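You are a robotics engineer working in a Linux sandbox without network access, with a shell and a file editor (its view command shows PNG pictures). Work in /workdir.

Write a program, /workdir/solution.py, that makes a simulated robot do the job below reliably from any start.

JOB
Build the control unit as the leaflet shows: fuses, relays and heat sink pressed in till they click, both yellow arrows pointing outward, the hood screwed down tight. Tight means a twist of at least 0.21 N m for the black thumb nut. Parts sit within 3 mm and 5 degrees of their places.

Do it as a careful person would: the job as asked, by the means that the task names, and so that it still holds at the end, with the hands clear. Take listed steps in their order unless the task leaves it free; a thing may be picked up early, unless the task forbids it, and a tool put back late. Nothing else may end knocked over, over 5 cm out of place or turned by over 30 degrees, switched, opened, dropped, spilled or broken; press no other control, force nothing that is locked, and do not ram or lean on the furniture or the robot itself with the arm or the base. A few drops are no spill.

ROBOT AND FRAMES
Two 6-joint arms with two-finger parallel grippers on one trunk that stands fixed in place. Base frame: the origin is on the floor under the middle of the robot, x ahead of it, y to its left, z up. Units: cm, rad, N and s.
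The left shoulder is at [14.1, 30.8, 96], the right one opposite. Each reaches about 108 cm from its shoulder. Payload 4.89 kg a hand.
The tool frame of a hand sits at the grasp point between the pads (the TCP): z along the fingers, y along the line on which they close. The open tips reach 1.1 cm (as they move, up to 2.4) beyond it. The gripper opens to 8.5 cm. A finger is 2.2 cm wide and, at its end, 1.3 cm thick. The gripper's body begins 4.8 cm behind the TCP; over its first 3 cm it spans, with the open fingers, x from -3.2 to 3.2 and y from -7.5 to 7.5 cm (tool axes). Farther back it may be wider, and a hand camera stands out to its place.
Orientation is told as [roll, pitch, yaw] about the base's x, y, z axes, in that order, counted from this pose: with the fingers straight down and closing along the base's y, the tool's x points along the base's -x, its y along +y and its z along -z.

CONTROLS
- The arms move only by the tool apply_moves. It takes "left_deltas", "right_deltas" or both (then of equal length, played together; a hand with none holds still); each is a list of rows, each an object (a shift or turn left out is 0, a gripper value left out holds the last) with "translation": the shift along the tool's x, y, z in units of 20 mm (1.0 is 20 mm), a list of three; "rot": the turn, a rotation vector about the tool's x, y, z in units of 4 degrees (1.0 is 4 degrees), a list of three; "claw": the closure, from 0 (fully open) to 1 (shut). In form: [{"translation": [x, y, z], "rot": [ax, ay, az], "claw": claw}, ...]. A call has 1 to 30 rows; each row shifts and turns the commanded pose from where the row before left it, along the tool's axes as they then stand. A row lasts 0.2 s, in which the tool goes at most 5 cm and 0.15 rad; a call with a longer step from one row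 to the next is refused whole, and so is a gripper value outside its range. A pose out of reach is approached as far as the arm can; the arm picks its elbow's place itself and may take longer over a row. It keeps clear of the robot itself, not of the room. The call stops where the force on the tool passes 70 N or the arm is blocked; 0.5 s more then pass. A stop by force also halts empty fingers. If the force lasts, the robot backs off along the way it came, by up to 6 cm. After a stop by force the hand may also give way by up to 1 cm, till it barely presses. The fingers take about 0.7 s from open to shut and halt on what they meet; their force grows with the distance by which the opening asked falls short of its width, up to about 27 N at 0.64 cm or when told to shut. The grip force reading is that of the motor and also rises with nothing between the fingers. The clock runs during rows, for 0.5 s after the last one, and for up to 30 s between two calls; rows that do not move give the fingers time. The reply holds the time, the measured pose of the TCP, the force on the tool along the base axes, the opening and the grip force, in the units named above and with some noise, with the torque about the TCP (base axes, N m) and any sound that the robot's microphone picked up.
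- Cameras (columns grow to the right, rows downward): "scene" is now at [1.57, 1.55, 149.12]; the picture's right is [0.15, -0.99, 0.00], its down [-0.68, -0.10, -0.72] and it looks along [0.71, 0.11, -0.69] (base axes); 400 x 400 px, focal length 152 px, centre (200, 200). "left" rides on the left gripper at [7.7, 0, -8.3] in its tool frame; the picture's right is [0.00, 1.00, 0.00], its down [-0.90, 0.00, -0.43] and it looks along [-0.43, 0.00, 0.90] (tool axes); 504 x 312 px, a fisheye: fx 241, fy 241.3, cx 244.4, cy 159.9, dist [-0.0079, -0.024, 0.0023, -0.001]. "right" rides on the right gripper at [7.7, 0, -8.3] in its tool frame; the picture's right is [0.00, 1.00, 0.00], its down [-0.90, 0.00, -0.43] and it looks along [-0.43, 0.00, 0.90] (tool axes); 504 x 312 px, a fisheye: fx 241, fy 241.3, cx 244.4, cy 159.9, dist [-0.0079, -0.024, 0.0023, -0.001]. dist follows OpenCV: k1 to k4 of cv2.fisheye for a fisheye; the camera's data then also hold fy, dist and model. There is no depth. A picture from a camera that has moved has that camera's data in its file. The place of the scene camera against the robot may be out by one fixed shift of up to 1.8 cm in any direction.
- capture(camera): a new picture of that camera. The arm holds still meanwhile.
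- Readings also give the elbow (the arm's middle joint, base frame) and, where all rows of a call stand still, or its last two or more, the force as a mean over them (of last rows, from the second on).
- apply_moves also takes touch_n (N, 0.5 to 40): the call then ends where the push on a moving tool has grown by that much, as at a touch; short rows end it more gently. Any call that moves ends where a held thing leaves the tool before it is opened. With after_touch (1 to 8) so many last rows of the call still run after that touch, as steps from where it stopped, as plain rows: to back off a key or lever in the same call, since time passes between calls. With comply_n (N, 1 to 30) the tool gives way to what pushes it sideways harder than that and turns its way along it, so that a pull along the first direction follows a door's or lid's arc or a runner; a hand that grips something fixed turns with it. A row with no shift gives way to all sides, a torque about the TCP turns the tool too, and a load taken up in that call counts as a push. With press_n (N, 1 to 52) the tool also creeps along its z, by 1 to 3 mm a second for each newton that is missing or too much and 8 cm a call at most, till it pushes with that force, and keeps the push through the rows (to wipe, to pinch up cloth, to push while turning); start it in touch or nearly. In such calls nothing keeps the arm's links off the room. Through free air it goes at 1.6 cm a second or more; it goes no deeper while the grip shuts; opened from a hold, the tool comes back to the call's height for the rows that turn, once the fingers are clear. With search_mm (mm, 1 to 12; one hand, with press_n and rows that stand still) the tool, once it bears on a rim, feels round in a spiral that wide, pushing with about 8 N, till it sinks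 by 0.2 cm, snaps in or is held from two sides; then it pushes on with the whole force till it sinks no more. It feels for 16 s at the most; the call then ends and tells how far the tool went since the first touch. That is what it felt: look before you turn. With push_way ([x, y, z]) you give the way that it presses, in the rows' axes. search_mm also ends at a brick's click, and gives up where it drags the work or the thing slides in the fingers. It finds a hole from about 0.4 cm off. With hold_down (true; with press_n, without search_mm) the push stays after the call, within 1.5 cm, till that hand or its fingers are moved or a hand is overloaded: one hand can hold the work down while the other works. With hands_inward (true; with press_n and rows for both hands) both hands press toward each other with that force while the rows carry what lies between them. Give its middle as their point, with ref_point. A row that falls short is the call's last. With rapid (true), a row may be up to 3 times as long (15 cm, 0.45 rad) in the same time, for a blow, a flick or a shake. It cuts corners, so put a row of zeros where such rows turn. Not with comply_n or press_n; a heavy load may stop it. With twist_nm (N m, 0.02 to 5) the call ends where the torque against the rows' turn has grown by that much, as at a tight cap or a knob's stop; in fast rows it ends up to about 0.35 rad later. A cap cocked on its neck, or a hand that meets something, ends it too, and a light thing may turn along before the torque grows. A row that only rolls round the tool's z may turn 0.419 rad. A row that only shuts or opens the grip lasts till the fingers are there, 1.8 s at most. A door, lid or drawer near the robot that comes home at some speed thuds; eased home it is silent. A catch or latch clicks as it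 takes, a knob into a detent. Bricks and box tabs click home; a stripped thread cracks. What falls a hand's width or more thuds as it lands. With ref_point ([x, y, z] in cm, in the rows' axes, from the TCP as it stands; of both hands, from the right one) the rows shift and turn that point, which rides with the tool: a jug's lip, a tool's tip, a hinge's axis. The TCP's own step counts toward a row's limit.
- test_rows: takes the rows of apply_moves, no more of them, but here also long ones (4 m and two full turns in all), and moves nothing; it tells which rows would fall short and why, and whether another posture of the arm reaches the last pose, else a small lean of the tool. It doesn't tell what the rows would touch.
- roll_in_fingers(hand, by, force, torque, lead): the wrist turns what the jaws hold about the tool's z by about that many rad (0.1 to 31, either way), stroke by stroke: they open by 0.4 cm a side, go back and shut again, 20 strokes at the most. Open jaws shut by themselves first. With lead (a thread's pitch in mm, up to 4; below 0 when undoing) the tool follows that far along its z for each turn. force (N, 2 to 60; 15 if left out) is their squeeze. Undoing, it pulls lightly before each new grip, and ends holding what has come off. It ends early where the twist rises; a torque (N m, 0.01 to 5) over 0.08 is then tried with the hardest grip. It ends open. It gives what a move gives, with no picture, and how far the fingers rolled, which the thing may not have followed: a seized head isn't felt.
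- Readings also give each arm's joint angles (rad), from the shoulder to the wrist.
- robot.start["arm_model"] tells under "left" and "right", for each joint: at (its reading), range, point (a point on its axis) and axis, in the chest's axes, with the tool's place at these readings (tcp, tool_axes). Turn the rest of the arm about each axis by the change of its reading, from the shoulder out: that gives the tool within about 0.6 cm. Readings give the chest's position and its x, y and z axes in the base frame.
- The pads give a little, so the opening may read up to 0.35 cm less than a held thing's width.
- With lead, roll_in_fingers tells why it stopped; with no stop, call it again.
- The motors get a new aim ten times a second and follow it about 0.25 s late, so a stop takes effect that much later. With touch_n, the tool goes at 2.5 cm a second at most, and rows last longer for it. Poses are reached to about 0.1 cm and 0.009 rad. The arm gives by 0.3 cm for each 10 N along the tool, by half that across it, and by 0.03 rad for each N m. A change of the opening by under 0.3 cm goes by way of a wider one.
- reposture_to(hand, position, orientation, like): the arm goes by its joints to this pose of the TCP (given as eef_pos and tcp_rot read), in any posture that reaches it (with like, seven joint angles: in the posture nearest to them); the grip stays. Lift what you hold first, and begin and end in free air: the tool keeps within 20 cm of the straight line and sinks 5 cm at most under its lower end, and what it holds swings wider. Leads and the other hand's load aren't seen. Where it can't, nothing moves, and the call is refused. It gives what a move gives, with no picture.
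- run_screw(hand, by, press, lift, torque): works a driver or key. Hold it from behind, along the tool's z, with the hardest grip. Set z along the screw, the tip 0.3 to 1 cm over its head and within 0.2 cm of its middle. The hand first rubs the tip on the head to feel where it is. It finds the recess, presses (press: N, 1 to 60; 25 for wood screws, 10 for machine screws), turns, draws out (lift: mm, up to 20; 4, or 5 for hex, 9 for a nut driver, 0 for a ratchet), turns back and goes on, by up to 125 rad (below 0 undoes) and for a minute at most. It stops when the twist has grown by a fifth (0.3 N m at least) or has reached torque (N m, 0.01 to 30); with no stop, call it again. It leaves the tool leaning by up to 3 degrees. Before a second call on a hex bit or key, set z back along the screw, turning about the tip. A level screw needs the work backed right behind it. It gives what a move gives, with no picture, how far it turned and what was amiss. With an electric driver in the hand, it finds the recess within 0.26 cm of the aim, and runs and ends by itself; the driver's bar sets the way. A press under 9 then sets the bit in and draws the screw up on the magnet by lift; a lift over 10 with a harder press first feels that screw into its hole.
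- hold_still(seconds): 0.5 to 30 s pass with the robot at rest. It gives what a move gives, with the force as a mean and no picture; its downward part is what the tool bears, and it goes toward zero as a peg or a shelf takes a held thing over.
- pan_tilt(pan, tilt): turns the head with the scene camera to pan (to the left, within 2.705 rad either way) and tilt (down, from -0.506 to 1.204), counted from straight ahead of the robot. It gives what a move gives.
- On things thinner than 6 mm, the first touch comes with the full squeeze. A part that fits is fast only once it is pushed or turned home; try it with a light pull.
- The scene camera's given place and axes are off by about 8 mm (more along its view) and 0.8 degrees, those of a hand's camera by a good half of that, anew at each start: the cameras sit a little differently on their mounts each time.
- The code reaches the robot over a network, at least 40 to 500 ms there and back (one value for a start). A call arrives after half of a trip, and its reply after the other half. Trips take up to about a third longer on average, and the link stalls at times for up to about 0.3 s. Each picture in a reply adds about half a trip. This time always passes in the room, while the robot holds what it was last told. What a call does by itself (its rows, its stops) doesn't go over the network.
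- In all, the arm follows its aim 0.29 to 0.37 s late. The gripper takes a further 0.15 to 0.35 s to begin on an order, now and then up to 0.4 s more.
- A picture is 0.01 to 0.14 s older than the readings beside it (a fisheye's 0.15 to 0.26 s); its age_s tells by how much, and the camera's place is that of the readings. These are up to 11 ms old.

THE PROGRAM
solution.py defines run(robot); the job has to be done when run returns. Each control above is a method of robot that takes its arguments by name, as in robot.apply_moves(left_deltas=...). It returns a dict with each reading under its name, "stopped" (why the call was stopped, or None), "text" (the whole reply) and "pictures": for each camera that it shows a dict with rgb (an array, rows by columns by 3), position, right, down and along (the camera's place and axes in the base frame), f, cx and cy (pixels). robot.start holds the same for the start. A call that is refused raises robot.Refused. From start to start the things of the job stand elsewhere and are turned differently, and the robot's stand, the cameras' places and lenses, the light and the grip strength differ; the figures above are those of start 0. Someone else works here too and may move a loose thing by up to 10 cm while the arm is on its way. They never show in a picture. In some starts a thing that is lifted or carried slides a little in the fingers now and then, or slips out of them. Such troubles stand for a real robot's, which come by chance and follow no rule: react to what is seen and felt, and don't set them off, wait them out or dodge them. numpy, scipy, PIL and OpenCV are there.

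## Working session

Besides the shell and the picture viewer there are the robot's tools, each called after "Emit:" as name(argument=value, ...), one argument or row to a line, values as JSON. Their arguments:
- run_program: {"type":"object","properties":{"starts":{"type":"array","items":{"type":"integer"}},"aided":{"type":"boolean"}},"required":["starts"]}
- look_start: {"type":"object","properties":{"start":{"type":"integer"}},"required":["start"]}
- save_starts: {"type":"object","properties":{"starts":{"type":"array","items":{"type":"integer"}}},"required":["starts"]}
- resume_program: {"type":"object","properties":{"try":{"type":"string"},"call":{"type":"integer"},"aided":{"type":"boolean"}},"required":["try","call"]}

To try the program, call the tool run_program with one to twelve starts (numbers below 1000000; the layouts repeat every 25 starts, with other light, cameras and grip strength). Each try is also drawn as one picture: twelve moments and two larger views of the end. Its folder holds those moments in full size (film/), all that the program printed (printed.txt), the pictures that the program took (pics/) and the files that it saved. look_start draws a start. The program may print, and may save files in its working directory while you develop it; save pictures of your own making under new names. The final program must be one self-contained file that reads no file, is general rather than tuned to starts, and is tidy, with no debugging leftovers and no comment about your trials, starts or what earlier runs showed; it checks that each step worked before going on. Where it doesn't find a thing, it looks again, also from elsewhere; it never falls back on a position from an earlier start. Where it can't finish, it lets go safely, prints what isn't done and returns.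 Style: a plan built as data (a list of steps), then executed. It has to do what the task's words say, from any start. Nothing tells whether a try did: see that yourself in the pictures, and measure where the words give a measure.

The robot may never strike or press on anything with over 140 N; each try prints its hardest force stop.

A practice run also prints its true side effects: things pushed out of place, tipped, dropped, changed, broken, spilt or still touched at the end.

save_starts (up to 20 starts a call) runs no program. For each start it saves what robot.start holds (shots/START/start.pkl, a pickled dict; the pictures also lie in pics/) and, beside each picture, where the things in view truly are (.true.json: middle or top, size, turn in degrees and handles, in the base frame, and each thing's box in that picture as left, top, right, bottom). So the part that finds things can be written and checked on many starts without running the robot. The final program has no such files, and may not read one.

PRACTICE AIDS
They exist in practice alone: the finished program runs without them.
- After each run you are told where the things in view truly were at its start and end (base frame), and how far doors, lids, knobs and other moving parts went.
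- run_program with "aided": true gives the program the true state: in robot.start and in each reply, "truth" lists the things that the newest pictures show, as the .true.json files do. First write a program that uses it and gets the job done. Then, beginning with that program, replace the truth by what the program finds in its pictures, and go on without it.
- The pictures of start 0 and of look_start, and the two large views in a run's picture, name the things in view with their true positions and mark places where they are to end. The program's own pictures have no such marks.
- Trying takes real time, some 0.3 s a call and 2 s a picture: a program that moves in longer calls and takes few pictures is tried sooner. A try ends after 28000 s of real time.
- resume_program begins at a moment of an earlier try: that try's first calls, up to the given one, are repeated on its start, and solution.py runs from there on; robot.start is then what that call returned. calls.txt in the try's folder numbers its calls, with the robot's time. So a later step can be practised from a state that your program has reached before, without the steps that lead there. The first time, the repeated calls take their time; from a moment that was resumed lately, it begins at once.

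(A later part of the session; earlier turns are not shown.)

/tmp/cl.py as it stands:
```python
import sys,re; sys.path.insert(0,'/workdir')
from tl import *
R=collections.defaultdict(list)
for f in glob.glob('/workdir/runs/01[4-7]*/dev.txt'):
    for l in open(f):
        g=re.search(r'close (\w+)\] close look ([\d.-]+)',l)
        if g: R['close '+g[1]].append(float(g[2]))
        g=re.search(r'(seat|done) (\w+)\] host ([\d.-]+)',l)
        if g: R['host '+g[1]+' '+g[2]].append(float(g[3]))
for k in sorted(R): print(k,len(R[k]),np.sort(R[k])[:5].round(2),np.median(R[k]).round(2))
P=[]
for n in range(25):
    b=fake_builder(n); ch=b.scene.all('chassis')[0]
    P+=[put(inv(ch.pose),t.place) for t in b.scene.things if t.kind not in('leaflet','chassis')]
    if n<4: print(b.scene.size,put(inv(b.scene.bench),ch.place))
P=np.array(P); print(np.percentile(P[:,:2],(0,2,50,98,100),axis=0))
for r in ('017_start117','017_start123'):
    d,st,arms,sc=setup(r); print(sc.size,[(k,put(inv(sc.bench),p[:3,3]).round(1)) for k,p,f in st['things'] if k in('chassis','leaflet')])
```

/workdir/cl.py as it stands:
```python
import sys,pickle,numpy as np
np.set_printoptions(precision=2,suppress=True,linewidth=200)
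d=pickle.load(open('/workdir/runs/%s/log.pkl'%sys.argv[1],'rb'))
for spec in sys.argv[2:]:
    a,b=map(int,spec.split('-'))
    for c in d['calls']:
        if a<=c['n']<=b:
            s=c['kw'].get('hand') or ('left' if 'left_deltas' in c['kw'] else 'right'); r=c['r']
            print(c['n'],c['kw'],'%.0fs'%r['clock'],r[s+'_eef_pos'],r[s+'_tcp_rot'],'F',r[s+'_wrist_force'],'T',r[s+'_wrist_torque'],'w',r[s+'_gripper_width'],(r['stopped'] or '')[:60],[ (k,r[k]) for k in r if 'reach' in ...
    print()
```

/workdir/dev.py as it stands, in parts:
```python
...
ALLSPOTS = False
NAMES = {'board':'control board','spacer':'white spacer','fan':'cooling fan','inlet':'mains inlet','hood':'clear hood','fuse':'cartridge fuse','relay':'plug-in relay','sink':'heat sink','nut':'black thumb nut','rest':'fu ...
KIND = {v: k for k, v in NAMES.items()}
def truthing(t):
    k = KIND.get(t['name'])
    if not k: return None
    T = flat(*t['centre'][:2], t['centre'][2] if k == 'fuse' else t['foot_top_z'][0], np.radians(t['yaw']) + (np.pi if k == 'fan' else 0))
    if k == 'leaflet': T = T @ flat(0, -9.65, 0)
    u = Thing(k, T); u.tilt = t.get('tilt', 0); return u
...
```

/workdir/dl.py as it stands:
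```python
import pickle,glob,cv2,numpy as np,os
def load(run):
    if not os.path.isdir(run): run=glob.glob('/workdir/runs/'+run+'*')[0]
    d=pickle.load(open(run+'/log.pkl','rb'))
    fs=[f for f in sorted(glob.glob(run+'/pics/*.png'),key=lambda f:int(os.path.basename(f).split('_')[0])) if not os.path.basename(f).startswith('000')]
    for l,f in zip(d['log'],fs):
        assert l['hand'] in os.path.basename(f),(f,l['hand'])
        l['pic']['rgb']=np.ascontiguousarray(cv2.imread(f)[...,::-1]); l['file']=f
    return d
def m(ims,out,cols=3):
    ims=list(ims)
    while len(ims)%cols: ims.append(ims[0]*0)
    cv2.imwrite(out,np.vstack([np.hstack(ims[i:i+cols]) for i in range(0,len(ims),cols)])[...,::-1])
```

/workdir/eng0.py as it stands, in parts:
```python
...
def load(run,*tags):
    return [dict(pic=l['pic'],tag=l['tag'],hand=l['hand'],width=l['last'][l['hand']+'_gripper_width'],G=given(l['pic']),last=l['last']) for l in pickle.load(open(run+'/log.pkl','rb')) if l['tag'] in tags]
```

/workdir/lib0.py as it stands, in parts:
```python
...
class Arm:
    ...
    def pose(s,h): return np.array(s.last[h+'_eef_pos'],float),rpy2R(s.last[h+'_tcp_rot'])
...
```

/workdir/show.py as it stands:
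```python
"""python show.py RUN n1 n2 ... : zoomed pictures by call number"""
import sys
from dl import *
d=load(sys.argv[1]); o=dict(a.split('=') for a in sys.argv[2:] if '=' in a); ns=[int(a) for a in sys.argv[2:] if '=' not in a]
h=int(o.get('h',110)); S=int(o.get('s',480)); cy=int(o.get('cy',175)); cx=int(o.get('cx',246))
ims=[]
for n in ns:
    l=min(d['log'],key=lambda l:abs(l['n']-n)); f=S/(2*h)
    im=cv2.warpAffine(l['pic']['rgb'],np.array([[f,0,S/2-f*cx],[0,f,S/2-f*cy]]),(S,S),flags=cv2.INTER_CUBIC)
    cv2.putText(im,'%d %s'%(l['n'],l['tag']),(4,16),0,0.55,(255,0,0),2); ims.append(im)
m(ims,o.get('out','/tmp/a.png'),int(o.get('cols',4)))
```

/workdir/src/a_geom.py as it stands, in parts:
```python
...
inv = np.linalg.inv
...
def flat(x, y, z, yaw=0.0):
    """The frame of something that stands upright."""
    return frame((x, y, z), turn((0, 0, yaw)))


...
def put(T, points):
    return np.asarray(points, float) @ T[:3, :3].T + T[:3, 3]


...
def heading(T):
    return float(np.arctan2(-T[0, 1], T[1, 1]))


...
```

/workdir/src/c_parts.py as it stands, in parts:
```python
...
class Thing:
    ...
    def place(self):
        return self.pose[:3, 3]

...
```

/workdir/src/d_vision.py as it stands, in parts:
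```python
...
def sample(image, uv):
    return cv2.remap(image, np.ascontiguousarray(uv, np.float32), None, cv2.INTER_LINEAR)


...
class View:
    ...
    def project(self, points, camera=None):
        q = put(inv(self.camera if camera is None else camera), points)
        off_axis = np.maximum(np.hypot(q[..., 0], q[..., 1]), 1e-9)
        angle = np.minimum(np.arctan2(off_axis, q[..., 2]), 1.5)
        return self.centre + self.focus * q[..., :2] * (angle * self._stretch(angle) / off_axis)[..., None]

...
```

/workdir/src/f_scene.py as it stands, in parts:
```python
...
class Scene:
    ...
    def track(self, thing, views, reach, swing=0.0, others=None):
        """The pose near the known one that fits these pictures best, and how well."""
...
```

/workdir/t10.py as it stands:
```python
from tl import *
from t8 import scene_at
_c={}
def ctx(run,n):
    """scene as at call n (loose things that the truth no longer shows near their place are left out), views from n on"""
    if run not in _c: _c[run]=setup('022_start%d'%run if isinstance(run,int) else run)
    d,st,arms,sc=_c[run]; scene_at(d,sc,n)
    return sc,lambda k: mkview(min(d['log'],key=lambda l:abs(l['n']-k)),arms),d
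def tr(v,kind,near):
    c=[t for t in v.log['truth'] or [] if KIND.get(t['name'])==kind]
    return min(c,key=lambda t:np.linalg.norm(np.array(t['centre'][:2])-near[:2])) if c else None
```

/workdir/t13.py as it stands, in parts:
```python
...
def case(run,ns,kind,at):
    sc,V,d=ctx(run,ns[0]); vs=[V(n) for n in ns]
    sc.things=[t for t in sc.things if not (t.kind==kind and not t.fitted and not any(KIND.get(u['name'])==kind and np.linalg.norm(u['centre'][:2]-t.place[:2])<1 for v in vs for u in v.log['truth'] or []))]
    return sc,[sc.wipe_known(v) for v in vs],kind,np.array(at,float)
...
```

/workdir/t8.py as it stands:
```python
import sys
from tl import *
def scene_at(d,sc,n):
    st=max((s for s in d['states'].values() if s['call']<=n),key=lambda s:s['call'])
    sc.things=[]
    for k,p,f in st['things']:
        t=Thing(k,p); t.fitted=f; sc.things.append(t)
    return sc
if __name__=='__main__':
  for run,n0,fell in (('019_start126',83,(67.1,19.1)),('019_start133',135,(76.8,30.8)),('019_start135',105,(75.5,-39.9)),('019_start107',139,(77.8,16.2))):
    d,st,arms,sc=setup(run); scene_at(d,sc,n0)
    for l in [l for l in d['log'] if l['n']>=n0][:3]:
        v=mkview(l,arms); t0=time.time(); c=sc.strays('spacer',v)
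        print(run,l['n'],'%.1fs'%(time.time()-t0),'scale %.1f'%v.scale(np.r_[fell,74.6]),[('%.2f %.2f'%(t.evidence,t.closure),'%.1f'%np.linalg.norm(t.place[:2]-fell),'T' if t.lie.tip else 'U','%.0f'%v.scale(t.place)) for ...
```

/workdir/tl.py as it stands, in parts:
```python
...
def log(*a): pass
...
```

```bash
cd /workdir && cat > t22.py <<'EOF'
from t10 import *
run=sys.argv[1]; d=pickle.load(open('/workdir/runs/%s/log.pkl'%run,'rb'))
for l in d['log']:
    if int(sys.argv[2])<=l['n']<=int(sys.argv[3]):
        b=[t for t in l['truth'] if t['name']=='control board']
        if not b: continue
        B=truthing(b[0]); s=l['hand']
        print(l['n'],'tcp',put(inv(B.pose),l['last'][s+'_eef_pos']).round(2),[(put(inv(B.pose),t['centre']).round(2),t['yaw'],t['tilt'],t['foot_top_z']) for t in l['truth'] if t['name']=='cartridge fuse' and np.linalg.norm(np.array(t['centre'])-B.place)<9],b[0]['centre'],b[0]['yaw'])
EOF
python t22.py 025_start144 190 265; python cl.py 025_start144 225-258 | cut -c1-150; python cl.py 025_start143 335-339 348-352 362-366
```

```text
190 tcp [-17.36  16.17   3.96] [] [74.7, 21.0, 77.3] -90.0
193 tcp [ 4.13 -0.32  4.64] [(array([ 3.5, -0.3,  2.2]), 90.0, 15, [77.5, 78.8])] [74.7, 21.0, 77.3] -90.0
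195 tcp [ 4.24 -0.5   4.72] [(array([ 3.7, -0.5,  2.3]), 90.0, 16, [77.6, 78.9])] [74.7, 21.0, 77.3] -90.0
197 tcp [ 4.05 -0.53  4.7 ] [(array([ 3.5, -0.5,  2.3]), 90.0, 16, [77.6, 78.9])] [74.7, 21.0, 77.3] -90.0
206 tcp [-16.96  19.89   9.13] [(array([ 3.6, -0.6,  1. ]), 90.0, 23, [76.3, 77.6])] [74.8, 21.0, 77.3] -90.0
209 tcp [-17.42  20.95   3.32] [(array([ 3.6, -0.6,  1. ]), 90.0, 23, [76.3, 77.6])] [74.8, 21.0, 77.3] -90.0
214 tcp [-17.53  20.77   3.71] [(array([ 3.6, -0.6,  1. ]), 90.0, 23, [76.3, 77.6])] [74.8, 21.0, 77.3] -90.0
217 tcp [ 3.95 -2.89  4.88] [(array([ 3.6, -0.6,  1. ]), 90.0, 23, [76.3, 77.6]), (array([ 3.4, -2.9,  2.6]), 90.0, 5, [77.9, 79.0])] [74.8, 21.0, 77.3] -90.0
219 tcp [ 3.96 -3.08  4.8 ] [(array([ 3.6, -0.6,  1. ]), 90.0, 23, [76.3, 77.6]), (array([ 3.5, -3.1,  2.5]), 89.0, 5, [77.9, 79.0])] [74.8, 21.0, 77.3] -90.0
224 tcp [ 3.92 -3.03  3.4 ] [(array([ 3.6, -0.5,  1. ]), 90.0, 23, [76.3, 77.6]), (array([ 3.4, -3. ,  1.2]), 90.0, 12, [76.3, 78.0])] [74.8, 21.0, 77.3] -90.0
233 tcp [ 3.96 -2.99  3.39] [(array([ 3.6, -0.5,  1. ]), 90.0, 23, [76.3, 77.6]), (array([ 3.5, -3. ,  1.2]), 90.0, 14, [76.3, 78.0])] [74.8, 21.1, 77.3] -90.0
242 tcp [ 3.98 -3.02  3.36] [(array([ 3.6, -0.5,  1. ]), 90.0, 23, [76.3, 77.6]), (array([ 3.5, -3. ,  1.2]), 90.0, 14, [76.3, 78.0])] [74.8, 20.9, 77.3] -90.0
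251 tcp [ 3.75 -2.99  3.36] [(array([ 3.6, -0.5,  1. ]), 90.0, 23, [76.3, 77.6]), (array([ 3.3, -3. ,  1.2]), 90.0, 16, [76.3, 78.0])] [74.8, 21.1, 77.3] -90.0
263 tcp [-31.05  11.42   7.34] [(array([ 3.6, -0.5,  1.1]), 90.0, 23, [76.3, 77.6]), (array([ 3.7, -3. ,  1. ]), 90.0, 17, [76.3, 77.5])] [74.8, 20.9, 77.3] -90.0
225 {'left_deltas': 4} 473s [71.78, 17.08, 79.32] [0.003, 0.349, -1.586] F [-2.9, 0.1, 12.2] T [0.0, 0.02, 0.18] w 1.02  []
226 {'left_deltas': 4} 474s [71.74, 17.11, 79.33] [0.005, 0.347, -1.588] F [0.3, -1.6, 5.6] T [0.03, -0.02, 0.1] w 1.02  []
227 {'left_deltas': 4} 476s [71.72, 17.12, 79.44] [0.0, 0.346, -1.588] F [0.1, -0.6, -1.1] T [-0.03, 0.01, 0.05] w 1.02  []
228 {'left_deltas': 4} 478s [71.72, 17.14, 79.51] [0.001, 0.344, -1.578] F [0.1, -3.3, -1.3] T [-0.11, 0.01, 0.0] w 1.02  []
229 {'left_deltas': 6, 'touch_n': 4} 479s [71.76, 17.14, 79.37] [0.001, 0.346, -1.578] F [-0.1, -3.9, 0.2] T [0.0, -0.06, 0.05] w 1.02 stopped in row 
230 {'left_deltas': 12, 'press_n': 9, 'push_way': [-0.33957686852491303, -0.0008603459897009242, 0.9405779128639964]} 482s [71.79, 17.14, 79.34] [0.00
231 {'left_deltas': 12, 'press_n': 14, 'push_way': [-0.33957701860092376, -0.002742432831993967, 0.9405742541130231]} 486s [71.79, 17.14, 79.32] [0.00
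232 {'left_deltas': 12, 'press_n': 19, 'push_way': [-0.3414574946906453, -0.002740389730837707, 0.939893222437374]} 489s [71.81, 17.14, 79.29] [0.003,
234 {'left_deltas': 4} 491s [71.8, 17.14, 79.32] [0.003, 0.347, -1.576] F [-2.3, -1.0, 10.8] T [0.04, 0.07, 0.03] w 1.02  []
235 {'left_deltas': 4} 492s [71.8, 17.15, 79.34] [0.002, 0.345, -1.576] F [-1.1, -2.9, 1.9] T [0.0, 0.01, 0.03] w 1.02  []
236 {'left_deltas': 4} 494s [71.76, 17.2, 79.57] [0.002, 0.344, -1.578] F [1.3, -3.1, -1.1] T [-0.08, 0.01, 0.04] w 1.02  []
237 {'left_deltas': 4} 495s [71.77, 16.99, 79.53] [0.0, 0.354, -1.576] F [0.1, 2.2, -1.0] T [0.04, 0.01, 0.06] w 1.02  []
238 {'left_deltas': 6, 'touch_n': 4} 497s [71.79, 16.97, 79.38] [0.0, 0.356, -1.576] F [-0.7, 1.2, 0.1] T [0.01, -0.02, 0.0] w 1.02 stopped in row 4 (
239 {'left_deltas': 12, 'press_n': 9, 'push_way': [-0.3487290215605568, -0.00032802943127018154, 0.9372235389266046]} 500s [71.75, 16.94, 79.3] [0.005
240 {'left_deltas': 12, 'press_n': 14, 'push_way': [-0.3506021550648544, -0.005011056684515169, 0.9365110881216434]} 503s [71.76, 16.94, 79.28] [0.005
241 {'left_deltas': 12, 'press_n': 19, 'push_way': [-0.35247419398294766, -0.005007755740768495, 0.9358081346934918]} 506s [71.78, 16.92, 79.26] [0.00
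243 {'left_deltas': 4} 508s [71.79, 16.93, 79.28] [0.0, 0.357, -1.574] F [-2.8, 1.9, 10.9] T [0.11, 0.04, 0.02] w 1.02  []
244 {'left_deltas': 4} 510s [71.79, 17.02, 79.32] [-0.004, 0.355, -1.576] F [-0.7, -0.8, 0.3] T [0.04, 0.01, 0.01] w 1.02  []
245 {'left_deltas': 4} 511s [71.77, 16.95, 79.58] [-0.002, 0.355, -1.576] F [-0.3, -0.2, -1.7] T [0.05, -0.04, 0.02] w 1.02  []
246 {'left_deltas': 4} 513s [71.78, 17.31, 79.65] [-0.004, 0.349, -1.576] F [-1.2, -4.8, 0.3] T [-0.1, -0.01, 0.04] w 1.02  []
247 {'left_deltas': 6, 'touch_n': 4} 514s [71.77, 17.41, 79.38] [-0.002, 0.352, -1.576] F [-0.2, -1.4, 1.0] T [-0.05, -0.02, 0.01] w 1.02 stopped in r
248 {'left_deltas': 12, 'press_n': 9, 'push_way': [-0.3451381625994694, 0.001856658478514336, 0.9385500527605105]} 518s [71.84, 17.38, 79.31] [0.0, 0.
249 {'left_deltas': 12, 'press_n': 14, 'push_way': [-0.348889579699437, -2.0830068086216443e-05, 0.9371638387940809]} 521s [71.8, 17.36, 79.28] [0.0, 
250 {'left_deltas': 12, 'press_n': 19, 'push_way': [-0.3488895399279473, -2.16019635374678e-05, 0.9371638535828304]} 524s [71.81, 17.35, 79.26] [0.002
252 {'left_deltas': 4} 526s [71.79, 17.3, 79.28] [0.005, 0.358, -1.571] F [0.5, 0.2, 8.8] T [0.04, 0.0, -0.01] w 1.02  []
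253 {'left_deltas': 4} 527s [71.79, 17.36, 79.34] [0.002, 0.356, -1.572] F [0.2, -2.4, 1.6] T [-0.03, -0.01, 0.01] w 1.02  []
254 {'left_deltas': 4} 529s [71.77, 17.39, 79.64] [0.002, 0.356, -1.572] F [0.7, 0.5, 0.1] T [0.02, 0.0, 0.02] w 1.02  []
255 {'left_deltas': 5} 531s [71.8, 16.7, 79.74] [0.0, 0.347, -1.582] F [-1.5, 1.0, 1.6] T [0.0, 0.04, 0.0] w 1.02  []
256 {'left_deltas': 7, 'touch_n': 4} 532s [71.8, 16.67, 79.69] [0.002, 0.347, -1.582] F [-0.8, -0.1, -0.1] T [0.03, 0.04, 0.0] w 1.02 stopped in row 3
257 {'left_deltas': 12, 'press_n': 9, 'push_way': [-0.34047351118909014, -0.0017189498113704287, 0.9402525370293443]} 535s [71.81, 16.71, 79.26] [0.0,
258 {'left_deltas': 12, 'press_n': 14, 'push_way': [-0.3442323974215121, 0.0001598743368731833, 0.9388844609458794]} 538s [71.83, 16.75, 78.91] [0.0, 

335 {'right_deltas': 3} 705s [93.36, -45.04, 96.32] [-0.002, -0.002, -0.194] F [-1.2, -0.2, 0.8] T [0.01, -0.02, 0.02] w 2.7  []
336 {'right_deltas': 15} 709s [111.76, -48.66, 86.59] [0.707, -0.517, -1.22] F [1.0, 0.2, -0.4] T [0.01, -0.01, 0.02] w 2.7  []
338 {'right_deltas': 5} 711s [111.28, -48.54, 86.5] [0.707, -0.517, -1.22] F [-0.3, -0.6, -0.4] T [-0.03, -0.02, 0.0] w 2.7  []
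339 {'right_deltas': 9, 'touch_n': 5} 713s [111.3, -48.48, 85.77] [0.709, -0.518, -1.222] F [0.3, 0.2, 0.1] T [-0.01, 0.01, -0.04] w 2.7 stopped in row 4 (right hand): the force on the tool changed []

348 {'right_deltas': 3} 734s [93.87, -45.18, 96.28] [0.002, -0.002, -0.188] F [0.1, 0.2, -0.3] T [0.0, 0.02, 0.0] w 2.72  []
349 {'right_deltas': 24} 740s [111.51, -48.58, 86.43] [-0.663, 0.4, 2.018] F [-0.9, -0.8, -0.1] T [-0.01, 0.01, -0.02] w 2.72  []
351 {'right_deltas': 4} 742s [111.67, -48.61, 86.4] [-0.663, 0.4, 2.016] F [0.3, -0.6, 0.4] T [0.01, -0.03, -0.01] w 2.72  []
352 {'right_deltas': 8, 'touch_n': 5} 743s [111.7, -48.55, 85.91] [-0.663, 0.4, 2.018] F [-0.2, 1.3, -0.8] T [-0.02, 0.04, -0.01] w 2.72 stopped in row 4 (right hand): the force on the tool changed []

362 {'right_deltas': 25} 774s [111.41, -47.36, 86.51] [-0.534, 0.699, 1.96] F [-0.9, 0.8, 0.4] T [-0.01, -0.03, -0.01] w 2.74  []
364 {'right_deltas': 4} 776s [111.33, -47.38, 86.5] [-0.534, 0.7, 1.951] F [0.7, -0.4, 0.4] T [0.01, 0.01, -0.04] w 2.74  []
365 {'right_deltas': 9, 'touch_n': 5} 778s [111.32, -47.4, 83.3] [-0.534, 0.7, 1.951] F [0.4, -0.3, 0.1] T [0.01, -0.01, -0.02] w 2.74  []
366 {'right_deltas': 3} 781s [111.33, -47.38, 83.32] [-0.534, 0.701, 1.953] F [-0.5, 0.3, 0.1] T [-0.09, -0.01, 0.07] w 1.21  []
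```

```bash
cd /workdir && python show.py 025_start153 288 290 292 337 339 341 361 363 365 386 388 390 h=32 cy=160 s=300 cols=6
```

```text
(no output)
```

View /tmp/a.png

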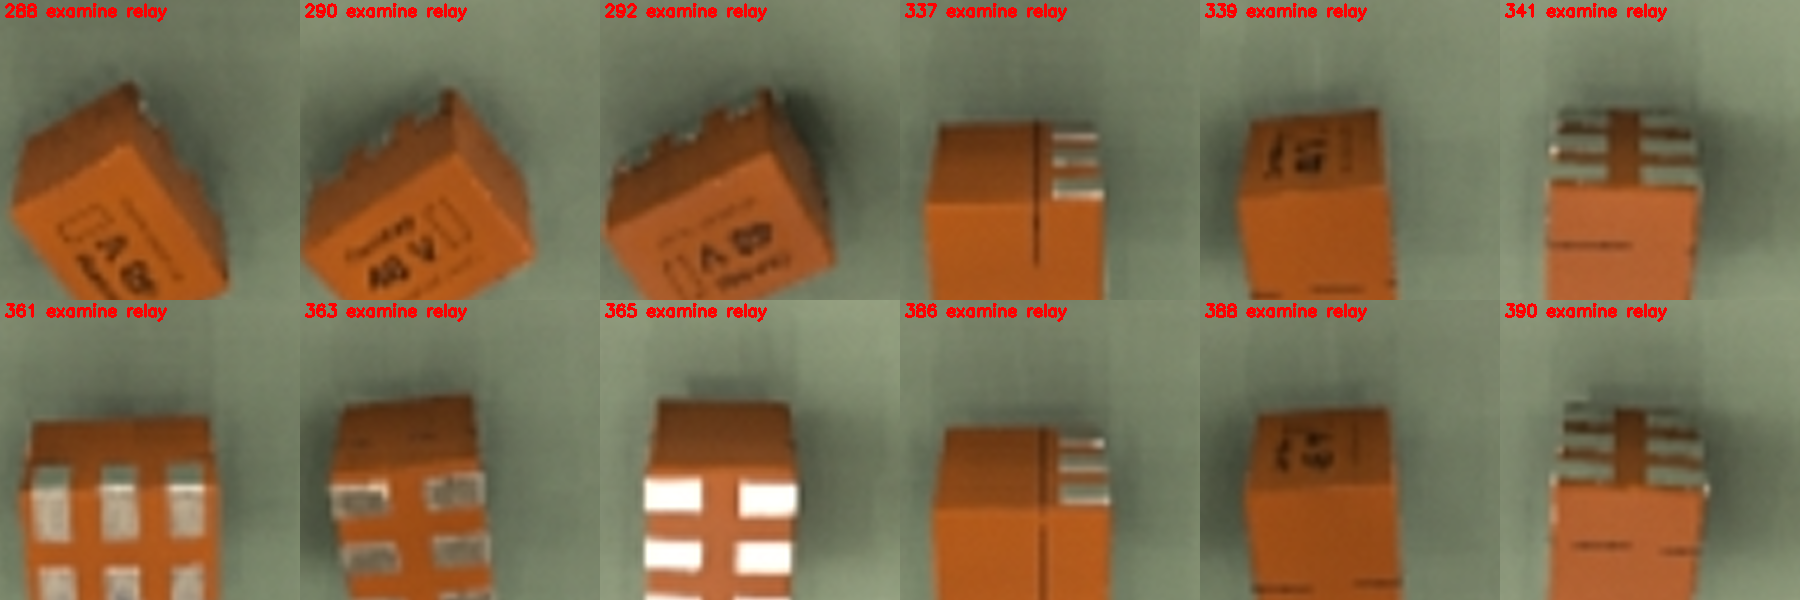

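```bash
cd /workdir && cat > t23.py <<'EOF'
from t13 import *
sc,vs,kind,at=case('025_start153',(361,363,365),'relay',(85.8,29.3,74)); sc.things=[t for t in sc.things if t.kind!='relay' or np.linalg.norm(t.place[:2]-(97,58.7))<2]
t=Thing('relay',flat(85.679,29.303,74.02,np.radians(92))); t.pose=sc.track(t,vs,0.3,0.2,[])[0]; print(t.pose[:3,3],np.degrees(heading(t.pose)))
x,y=np.meshgrid(np.linspace(-1.6,1.6,321),np.linspace(-1.3,1.3,261)); ims=[]
for v in vs:
    im=sample(np.float32(v.data['rgb']),v.project(put(t.pose,np.stack([x,y,np.full(x.shape,2.44)],-1))))
    w=np.log(im[...,0]+8)-np.log(im[...,2]+8); 
    row=w[[60,200]].mean(0); col=w[:,[65,160,255]].mean(1)
    for p,ax in ((row,x[0]),(col,y[:,0])):
        th=(np.percentile(p,90)+np.percentile(p,10))/2; print(ax[1:][np.diff(p>th)].round(2),end=' | ')
    print(); ims.append(np.uint8(im))
cv2.imwrite('/tmp/a.png',np.hstack(ims)[...,::-1])
EOF
timeout 200 python t23.py
```

```text
[85.679 29.303 74.02 ] 91.5243639106786
[-1.36 -1.26 -0.66 -0.27  0.29  0.69  1.23  1.37] | [-0.24  0.21] | 
[-1.25 -0.66 -0.27  0.3   0.68] | [-0.22  0.26] | 
[-1.34 -1.29 -0.67 -0.3   0.28  0.65  1.23] | [-0.23  0.23] | 
```

View /tmp/a.png

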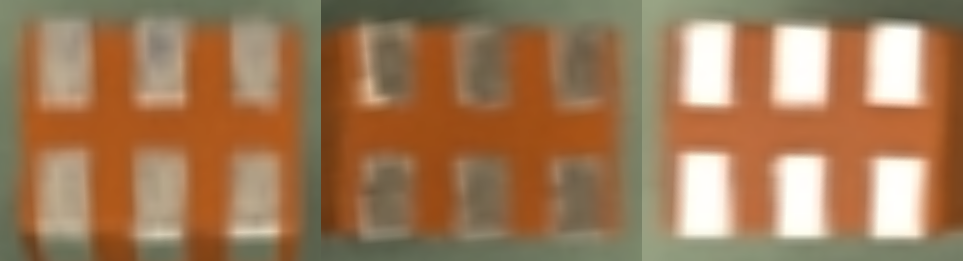

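```bash
cd /workdir && wc -l src/*.py && cat src/b_shape.py src/c_parts.py
```

```text
   88 src/a_geom.py
  152 src/b_shape.py
  160 src/c_parts.py
  210 src/d_vision.py
  176 src/e_arm.py
  411 src/f_scene.py
  110 src/g_plan.py
  102 src/h_pilot.py
  193 src/i_scout.py
  388 src/j_builder.py
 1990 total


# ---------------------------------------------------------------- shapes

class Shape:
    """The edges that a thing shows in a picture, and the convex solids that it fills."""

    FACES = 10

    def __init__(self, gap=0.15):
        self.gap = gap
        self.points, self.tangents = np.zeros((0, 3)), np.zeros((0, 3))
        self.tubes = []
        self.normals, self.offsets = np.zeros((0, self.FACES, 3)), np.zeros((0, self.FACES))
        self.balls = np.zeros((0, 4))
        self.extent, self.bottom = np.zeros(3), 0.0

    def _edge(self, points, tangents):
        self.points = np.r_[self.points, points]
        self.tangents = np.r_[self.tangents, np.broadcast_to(tangents, points.shape)]
        return self

    def _spread(self, length):
        count = max(1, round(length / self.gap))
        trim = min(0.12, length / 4)
        return trim + (np.arange(count)[:, None] + 0.5) / count * (length - 2 * trim)

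    def line(self, a, b):
        way = np.subtract(b, a, dtype=float)
        length = np.linalg.norm(way)
        return self._edge(a + self._spread(length) * way / length, way / length)

    def outline(self, *corners):
        for a, b in zip(corners, corners[1:] + corners[:1]):
            self.line(a, b)
        return self

    def rect(self, x, y, size_x, size_y, z):
        return self.outline(*[(x + i * size_x / 2, y + j * size_y / 2, z) for i, j in CORNERS])

    def circle(self, middle, radius, axis=2):
        count = max(12, round(2 * np.pi * radius / self.gap))
        cos, sin = unit(np.arange(count)[:, None] * 2 * np.pi / count)
        u, v, _ = np.roll(np.eye(3), 2 - axis, axis=0)
        return self._edge(middle + radius * (cos * u + sin * v), cos * v - sin * u)

    def solid(self, normals, offsets):
        index = np.arange(self.FACES) % len(offsets)
        self.normals = np.r_[self.normals, [np.asarray(normals, float)[index]]]
        self.offsets = np.r_[self.offsets, [np.asarray(offsets, float)[index]]]
        return self

    def _fill(self, low, high):
        """Balls that stand for the block from low to high when it is the one that moves."""
        size = np.subtract(high, low)
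        self.extent, self.bottom = np.abs([self.extent, low, high]).max(0), min(self.bottom, low[2])
        radius = np.clip(size.min() / 2, 0.3, 1.5)
        lines = [np.linspace(a + radius, b - radius, int(np.ceil((b - a) / radius / 1.2 - 0.7))) if b - a > 2.01 * radius
                 else [(a + b) / 2] for a, b in zip(low, high)]
        middles = np.stack(np.meshgrid(*lines), -1).reshape(-1, 3)
        self.balls = np.r_[self.balls, np.c_[middles, np.full(len(middles), radius)]]

    def block(self, x, y, size_x, size_y, bottom, top):
        low, high = np.array([x - size_x / 2, y - size_y / 2, bottom]), np.array([x + size_x / 2, y + size_y / 2, top])
        self._fill(low, high)
        return self.solid(np.r_[np.eye(3), -np.eye(3)], np.r_[high, -low])

    def box(self, x, y, size_x, size_y, bottom, top):
        for i, j in CORNERS:
            self.line(*[(x + i * size_x / 2, y + j * size_y / 2, z) for z in (bottom, top)])
        return self.block(x, y, size_x, size_y, bottom, top).rect(x, y, size_x, size_y, top).rect(x, y, size_x, size_y, bottom)

    def rod(self, foot, radius, length, axis=2, rims=(0, 1)):
        foot = np.array(foot, float)
        u, v, w = np.roll(np.eye(3), 2 - axis, axis=0)
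        cos, sin = unit(np.arange(8)[:, None] * np.pi / 4)
        normals = np.r_[cos * u + sin * v, [w, -w]]
        self._fill(foot - radius * (u + v), foot + radius * (u + v) + length * w)
        self.solid(normals, normals @ foot + np.r_[[0.92 * radius] * 8, length, 0])
        self.tubes.append((foot + self._spread(length) * w, w, radius))
        for rim in rims:
            self.circle(foot + rim * length * w, radius, axis)
        return self

    def moved(self, T):
        shape, R = copy.copy(self), T[:3, :3]
        shape.points, shape.tangents, shape.normals = put(T, self.points), self.tangents @ R.T, self.normals @ R.T
        shape.tubes = [(put(T, spine), R @ axis, radius) for spine, axis, radius in self.tubes]
        shape.offsets = self.offsets + shape.normals @ T[:3, 3]
        shape.balls = np.c_[put(T, self.balls[:, :3]), self.balls[:, 3]]
        shape.extent = np.abs(shape.points).max(0)
        return shape

    def edges(self, eye):
        """Edge points and their directions, with the outlines that round parts have from eye."""
        points, tangents = [self.points], [self.tangents]
        for spine, axis, radius in self.tubes:
            way = eye - spine[0]
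            way -= axis * (way @ axis)
            distance = max(np.linalg.norm(way), radius * 1.01)
            share = radius / distance
            for side in (-1, 1):
                points.append(spine + share * (share * way + side * np.sqrt(1 - share ** 2) * np.cross(axis, way)))
                tangents.append(np.broadcast_to(axis, spine.shape))
        return np.vstack(points), np.vstack(tangents)

    def _heights(self, points):
        return (self.normals.reshape(-1, 3) @ points.T).reshape(*self.offsets.shape, -1) - self.offsets[..., None]

    def hides(self, points, eye, grow=-0.01):
        """Which points lie behind a solid as seen from eye."""
        at_point, at_eye = self._heights(points) - grow, self._heights(eye[None]) - grow
        with np.errstate(divide="ignore", invalid="ignore"):
            crossing = at_point / (at_point - at_eye)
        enter = np.where(at_point > 0, np.where(at_eye > 0, 2, crossing), 0).max(1)
        leave = np.where((at_eye > 0) & (at_point <= 0), crossing, 1).min(1)
        return (enter < leave).any(0)

    def distance(self, points):
        """A lower bound on each point's distance from the solids."""
        return self._heights(points).max(1).min(0)


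CORNERS = ((-1, -1), (1, -1), (1, 1), (-1, 1))
FULL_OPENING = 8.5
CAMERA_MOUNT = frame((7.69, 0, -8.3), np.array([[0, 1, 0], [-0.9027, 0, -0.4303], [-0.4303, 0, 0.9027]]).T)


def fingertip(opening):
    """How far the fingertips reach beyond the TCP at this opening."""
    return np.sqrt(5.75 ** 2 - (opening / 2 - 0.57) ** 2) - 3.3


@functools.lru_cache(None)
def finger_shape(millimetres):
    """Pads, links and knuckles at an opening, in the tool frame."""
    opening = millimetres / 10
    tip, shape = fingertip(opening), Shape()
    for side in (-1, 1):
        shape.block(0, side * (opening / 2 + 0.5), 2.2, 1.0, tip - 4, tip)
        shape.block(0, side * (opening / 2 + 1.2), 1.8, 1.0, tip - 4, tip - 0.9)
        shape.block(0, side * (opening / 2 + 1.9), 3.9, 3.8, tip - 8, tip - 3.6)
        shape.block(0, side * (opening / 4 + 4.0), 2.6, 2.8, -8, tip - 4.4)
    return shape.block(0, 0, 6.4, 7.6, -8, -4.8)


@functools.lru_cache(None)
def hand_balls(millimetres):
    """Balls (x, y, z, radius) that stand for the whole hand, in the tool frame."""
    wrist = [(0, 0, z, 4.2) for z in np.arange(-10, -29, -3.0)]
    camera = [(x, y, z, 2.4) for x, z in ((8.0, -9.5), (5.0, -11.5)) for y in (-1, 1)]
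    return np.r_[finger_shape(millimetres).balls, wrist, camera]


# ---------------------------------------------------------------- the things of the job

PLATE_TOP, SPACER_HEIGHT, BOARD_TOP, HOOD_TOP, HANDLE_HEIGHT = 0.63, 1.2, 0.16, 5.76, 8.57
STUDS = [(6.0 * i, 4.0 * j) for i, j in CORNERS]
PILLARS = [(-8.8, -4.4), (8.8, 4.4)]
RELAY_SOCKETS = [(-4.9, 2.0), (-4.9, -2.0)]
FUSE_CLIPS = [(3.6, -0.5), (3.6, -3.0)]
SINK_SOCKET, FAN_POCKET, INLET_POCKET = (3.4, 2.9), (-9.8, 0.0), (9.6, 0.0)
PITCH, THREAD = 0.1, 0.62        # a nut's way for each turn, and in all
TWIST = 0.3                      # N m; the job asks for 0.21 at least


def socket(shape, place, size_x, size_y, bottom, top, wall=0.3):
    x, y = place
    for side in (-1, 1):
        shape.block(x + side * (size_x - wall) / 2, y, wall, size_y, bottom, top)
        shape.block(x, y + side * (size_y - wall) / 2, size_x, wall, bottom, top)
    shape.rect(x, y, size_x, size_y, top).rect(x, y, size_x, size_y, bottom)
    for z in (bottom, top):
        shape.rect(x, y, size_x - 2 * wall, size_y - 2 * wall, z)


def chassis_shape():
    shape = Shape(0.3).block(0, 0, 22.5, 12.5, 0, PLATE_TOP).rect(0, 0, 22.5, 12.52, PLATE_TOP)
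    shape.rect(0, 0, 8.03, 1.42, PLATE_TOP).rect(0, -5.79, 8.0, 0.95, PLATE_TOP)
    for x, y in STUDS:
        shape.rod((x, y, PLATE_TOP), 0.19, 2.1, rims=())
    for x, y in PILLARS:
        shape.rod((x, y, PLATE_TOP), 0.49, 5.52).rod((x, y, 6.15), 0.29, 1.65, rims=(1,))
    socket(shape, FAN_POCKET, 2.17, 5.66, PLATE_TOP, 1.72)
    socket(shape, INLET_POCKET, 2.62, 5.66, PLATE_TOP, 1.56)
    return shape


def board_shape():
    shape = Shape(0.2).block(0, 0, 14, 10, 0, BOARD_TOP).rect(0, 0, 14, 10, BOARD_TOP)
    shape.block(-0.6, 0, 2.2, 2.8, BOARD_TOP, 2.72).rect(-0.6, 0, 2.2, 2.8, 2.72)
    for x in (-1.26, 0.06):
        shape.line((x, -1.3, 2.72), (x, 1.3, 2.72))
    for x, y in STUDS:
        shape.circle((x, y, BOARD_TOP), 0.47)
    for place in RELAY_SOCKETS:
        socket(shape, place, 3.5, 2.8, BOARD_TOP, 0.73)
    socket(shape, SINK_SOCKET, 3.68, 2.86, BOARD_TOP, 0.62)
    for x, y in FUSE_CLIPS:
        for side in (-1, 1):
            shape.block(x + side * 1.45, y, 0.6, 1.7, BOARD_TOP, 1.04)
    return shape


def fuse_shape():
    shape = Shape(0.12).rod((-1.9, 0, 0), 0.5, 3.8, axis=0)
    return shape.circle((-1, 0, 0), 0.51, axis=0).circle((1, 0, 0), 0.51, axis=0)


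def sink_shape():
    shape = Shape(0.2).block(0, 0, 3.0, 2.2, 0, 2.45).rect(0, 0, 3.0, 2.2, 0)
    for x in np.linspace(-1.41, 1.41, 8):
        shape.rect(x, 0, 0.18, 2.2, 2.45)
    for i, j in CORNERS:
        shape.line((i * 1.5, j * 1.1, 0), (i * 1.5, j * 1.1, 2.45))
    return shape


def arrowed_box(size_x, size_y, height, tail, point):
    return Shape().box(0, 0, size_x, size_y, 0, height).outline((tail, -0.71, height), (point, 0, height), (tail, 0.71, height))


def hood_shape():
    shape = Shape(0.3).block(0, 0, 22.55, 12.5, 0, HOOD_TOP).rect(0, 0, 22.55, 12.5, HOOD_TOP)
    for i, j in CORNERS:
        shape.line((i * 11.27, j * 6.25, 0), (i * 11.27, j * 6.25, HOOD_TOP))
    for side, (x, y) in zip((-1, 1), PILLARS):
        shape.line((-11.27, side * 6.25, 0), (11.27, side * 6.25, 0))
        shape.circle((x, y, HOOD_TOP), 0.77).circle((x, y, HOOD_TOP), 0.37)
        shape.rod((side * 4.5, 0, HOOD_TOP), 0.56, 1.7, rims=()).block(side * 4.2, 0, 1.7, 1.1, 7.5, 9.1)
    return shape.rod((-3.3, 0, HANDLE_HEIGHT), 0.56, 6.6, axis=0, rims=())


def leaflet_shape():
    slope = np.array([0, -26.5, 13.4]) / 29.7
    shape = Shape(1.0).outline((-21, 0, 0.05), (21, 0, 0.05), (21, 13.4, 26.5), (-21, 13.4, 26.5))
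    shape.extent = np.array([21, 19.3, 26.5])
    return shape.solid([slope, (1, 0, 0), (-1, 0, 0), (0, 1, 0), (0, 0, 1), (0, 0, -1)], [0, 21, 21, 19.3, 26.5, 0])


SHAPES = {
    "chassis": chassis_shape(),
    "board": board_shape(),
    "hood": hood_shape(),
    "leaflet": leaflet_shape(),
    "rest": Shape(0.3).block(0, 0, 6.1, 10, 0, 0.2).rect(0, 0, 6.1, 10, 0.2),
    "fuse": fuse_shape(),
    "sink": sink_shape(),
    "relay": Shape().box(0, 0, 2.77, 2.08, 0, 2.44),
    "inlet": arrowed_box(1.96, 4.92, 3.21, -0.3, 0.77),
    "fan": arrowed_box(1.47, 4.95, 4.96, -0.42, 0.64),
    "spacer": Shape(0.1).rod((0, 0, 0), 0.59, 1.1).circle((0, 0, 1.1), 0.26).circle((0, 0, 0), 0.26),
    "nut": Shape().rod((0, 0, 0.65), 1.37, 1.19).rod((0, 0, 0), 0.76, 0.65).circle((0, 0, 1.84), 0.31).circle((0, 0, 0), 0.31),
}

# The smallest turn about the vertical after which a thing looks the same; 0 for round ones.
PERIOD = {"hood": np.pi, "rest": np.pi, "fuse": np.pi, "sink": np.pi, "relay": np.pi, "spacer": 0.0, "nut": 0.0}
ARROWED = ("inlet", "fan")

# The height of the surface on which a falling part may land.
DECKS = {"chassis": PLATE_TOP, "board": BOARD_TOP, "hood": HOOD_TOP, "rest": 0.2}

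# How a part lies: its turn about its own axis, and the angle by which it has then tipped over toward x.
Lie = collections.namedtuple("Lie", "spin tip")

QUARTER = np.pi / 2
UPRIGHT = Lie(0, 0)
TOPPLED = {
    "spacer": [Lie(0, QUARTER)],
    "nut": [Lie(0, 0.82), Lie(0, QUARTER), Lie(0, np.pi)],
    **{kind: [Lie(0, QUARTER), Lie(QUARTER, QUARTER), Lie(0, np.pi)] for kind in ("sink", "relay", "inlet", "fan")},
}


def tipped(kind, lie):
    """The part's own frame, in the level frame under its middle when it lies so."""
    if lie == UPRIGHT:
        return np.eye(4)
    R = turn((0, lie.tip, 0)) @ turn((0, 0, lie.spin))
    points = SHAPES[kind].points @ R.T
    return frame(-np.r_[(points.min(0) + points.max(0))[:2] / 2, points[:, 2].min()], R)


@functools.lru_cache(None)
def shape_of(kind, lie):
    return SHAPES[kind] if lie == UPRIGHT else SHAPES[kind].moved(tipped(kind, lie))


def period_of(kind, lie):
    if lie.tip % np.pi == 0:
        return PERIOD.get(kind, 2 * np.pi)
    return np.pi if kind == "spacer" else 2 * np.pi


class Thing:
    def __init__(self, kind, pose, lie=UPRIGHT):
        self.kind, self.pose, self.lie = kind, pose, lie
        self.shape, self.period = shape_of(kind, lie), period_of(kind, lie)
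        self.fitted = False
        self.evidence = 0.0           # its best edge match
        self.detail = 0.0             # pixels to the cm in the picture that its pose is from

    @property
    def place(self):
        return self.pose[:3, 3]

    def at(self, pose):
        return Thing(self.kind, pose, self.lie)

    def covers(self, point, margin=0.3):
        (x, y, _), (length, width, _) = put(inv(self.pose), point), self.shape.extent + margin
        return abs(x) < length and (0 if self.kind == "leaflet" else -width) < y < width
```

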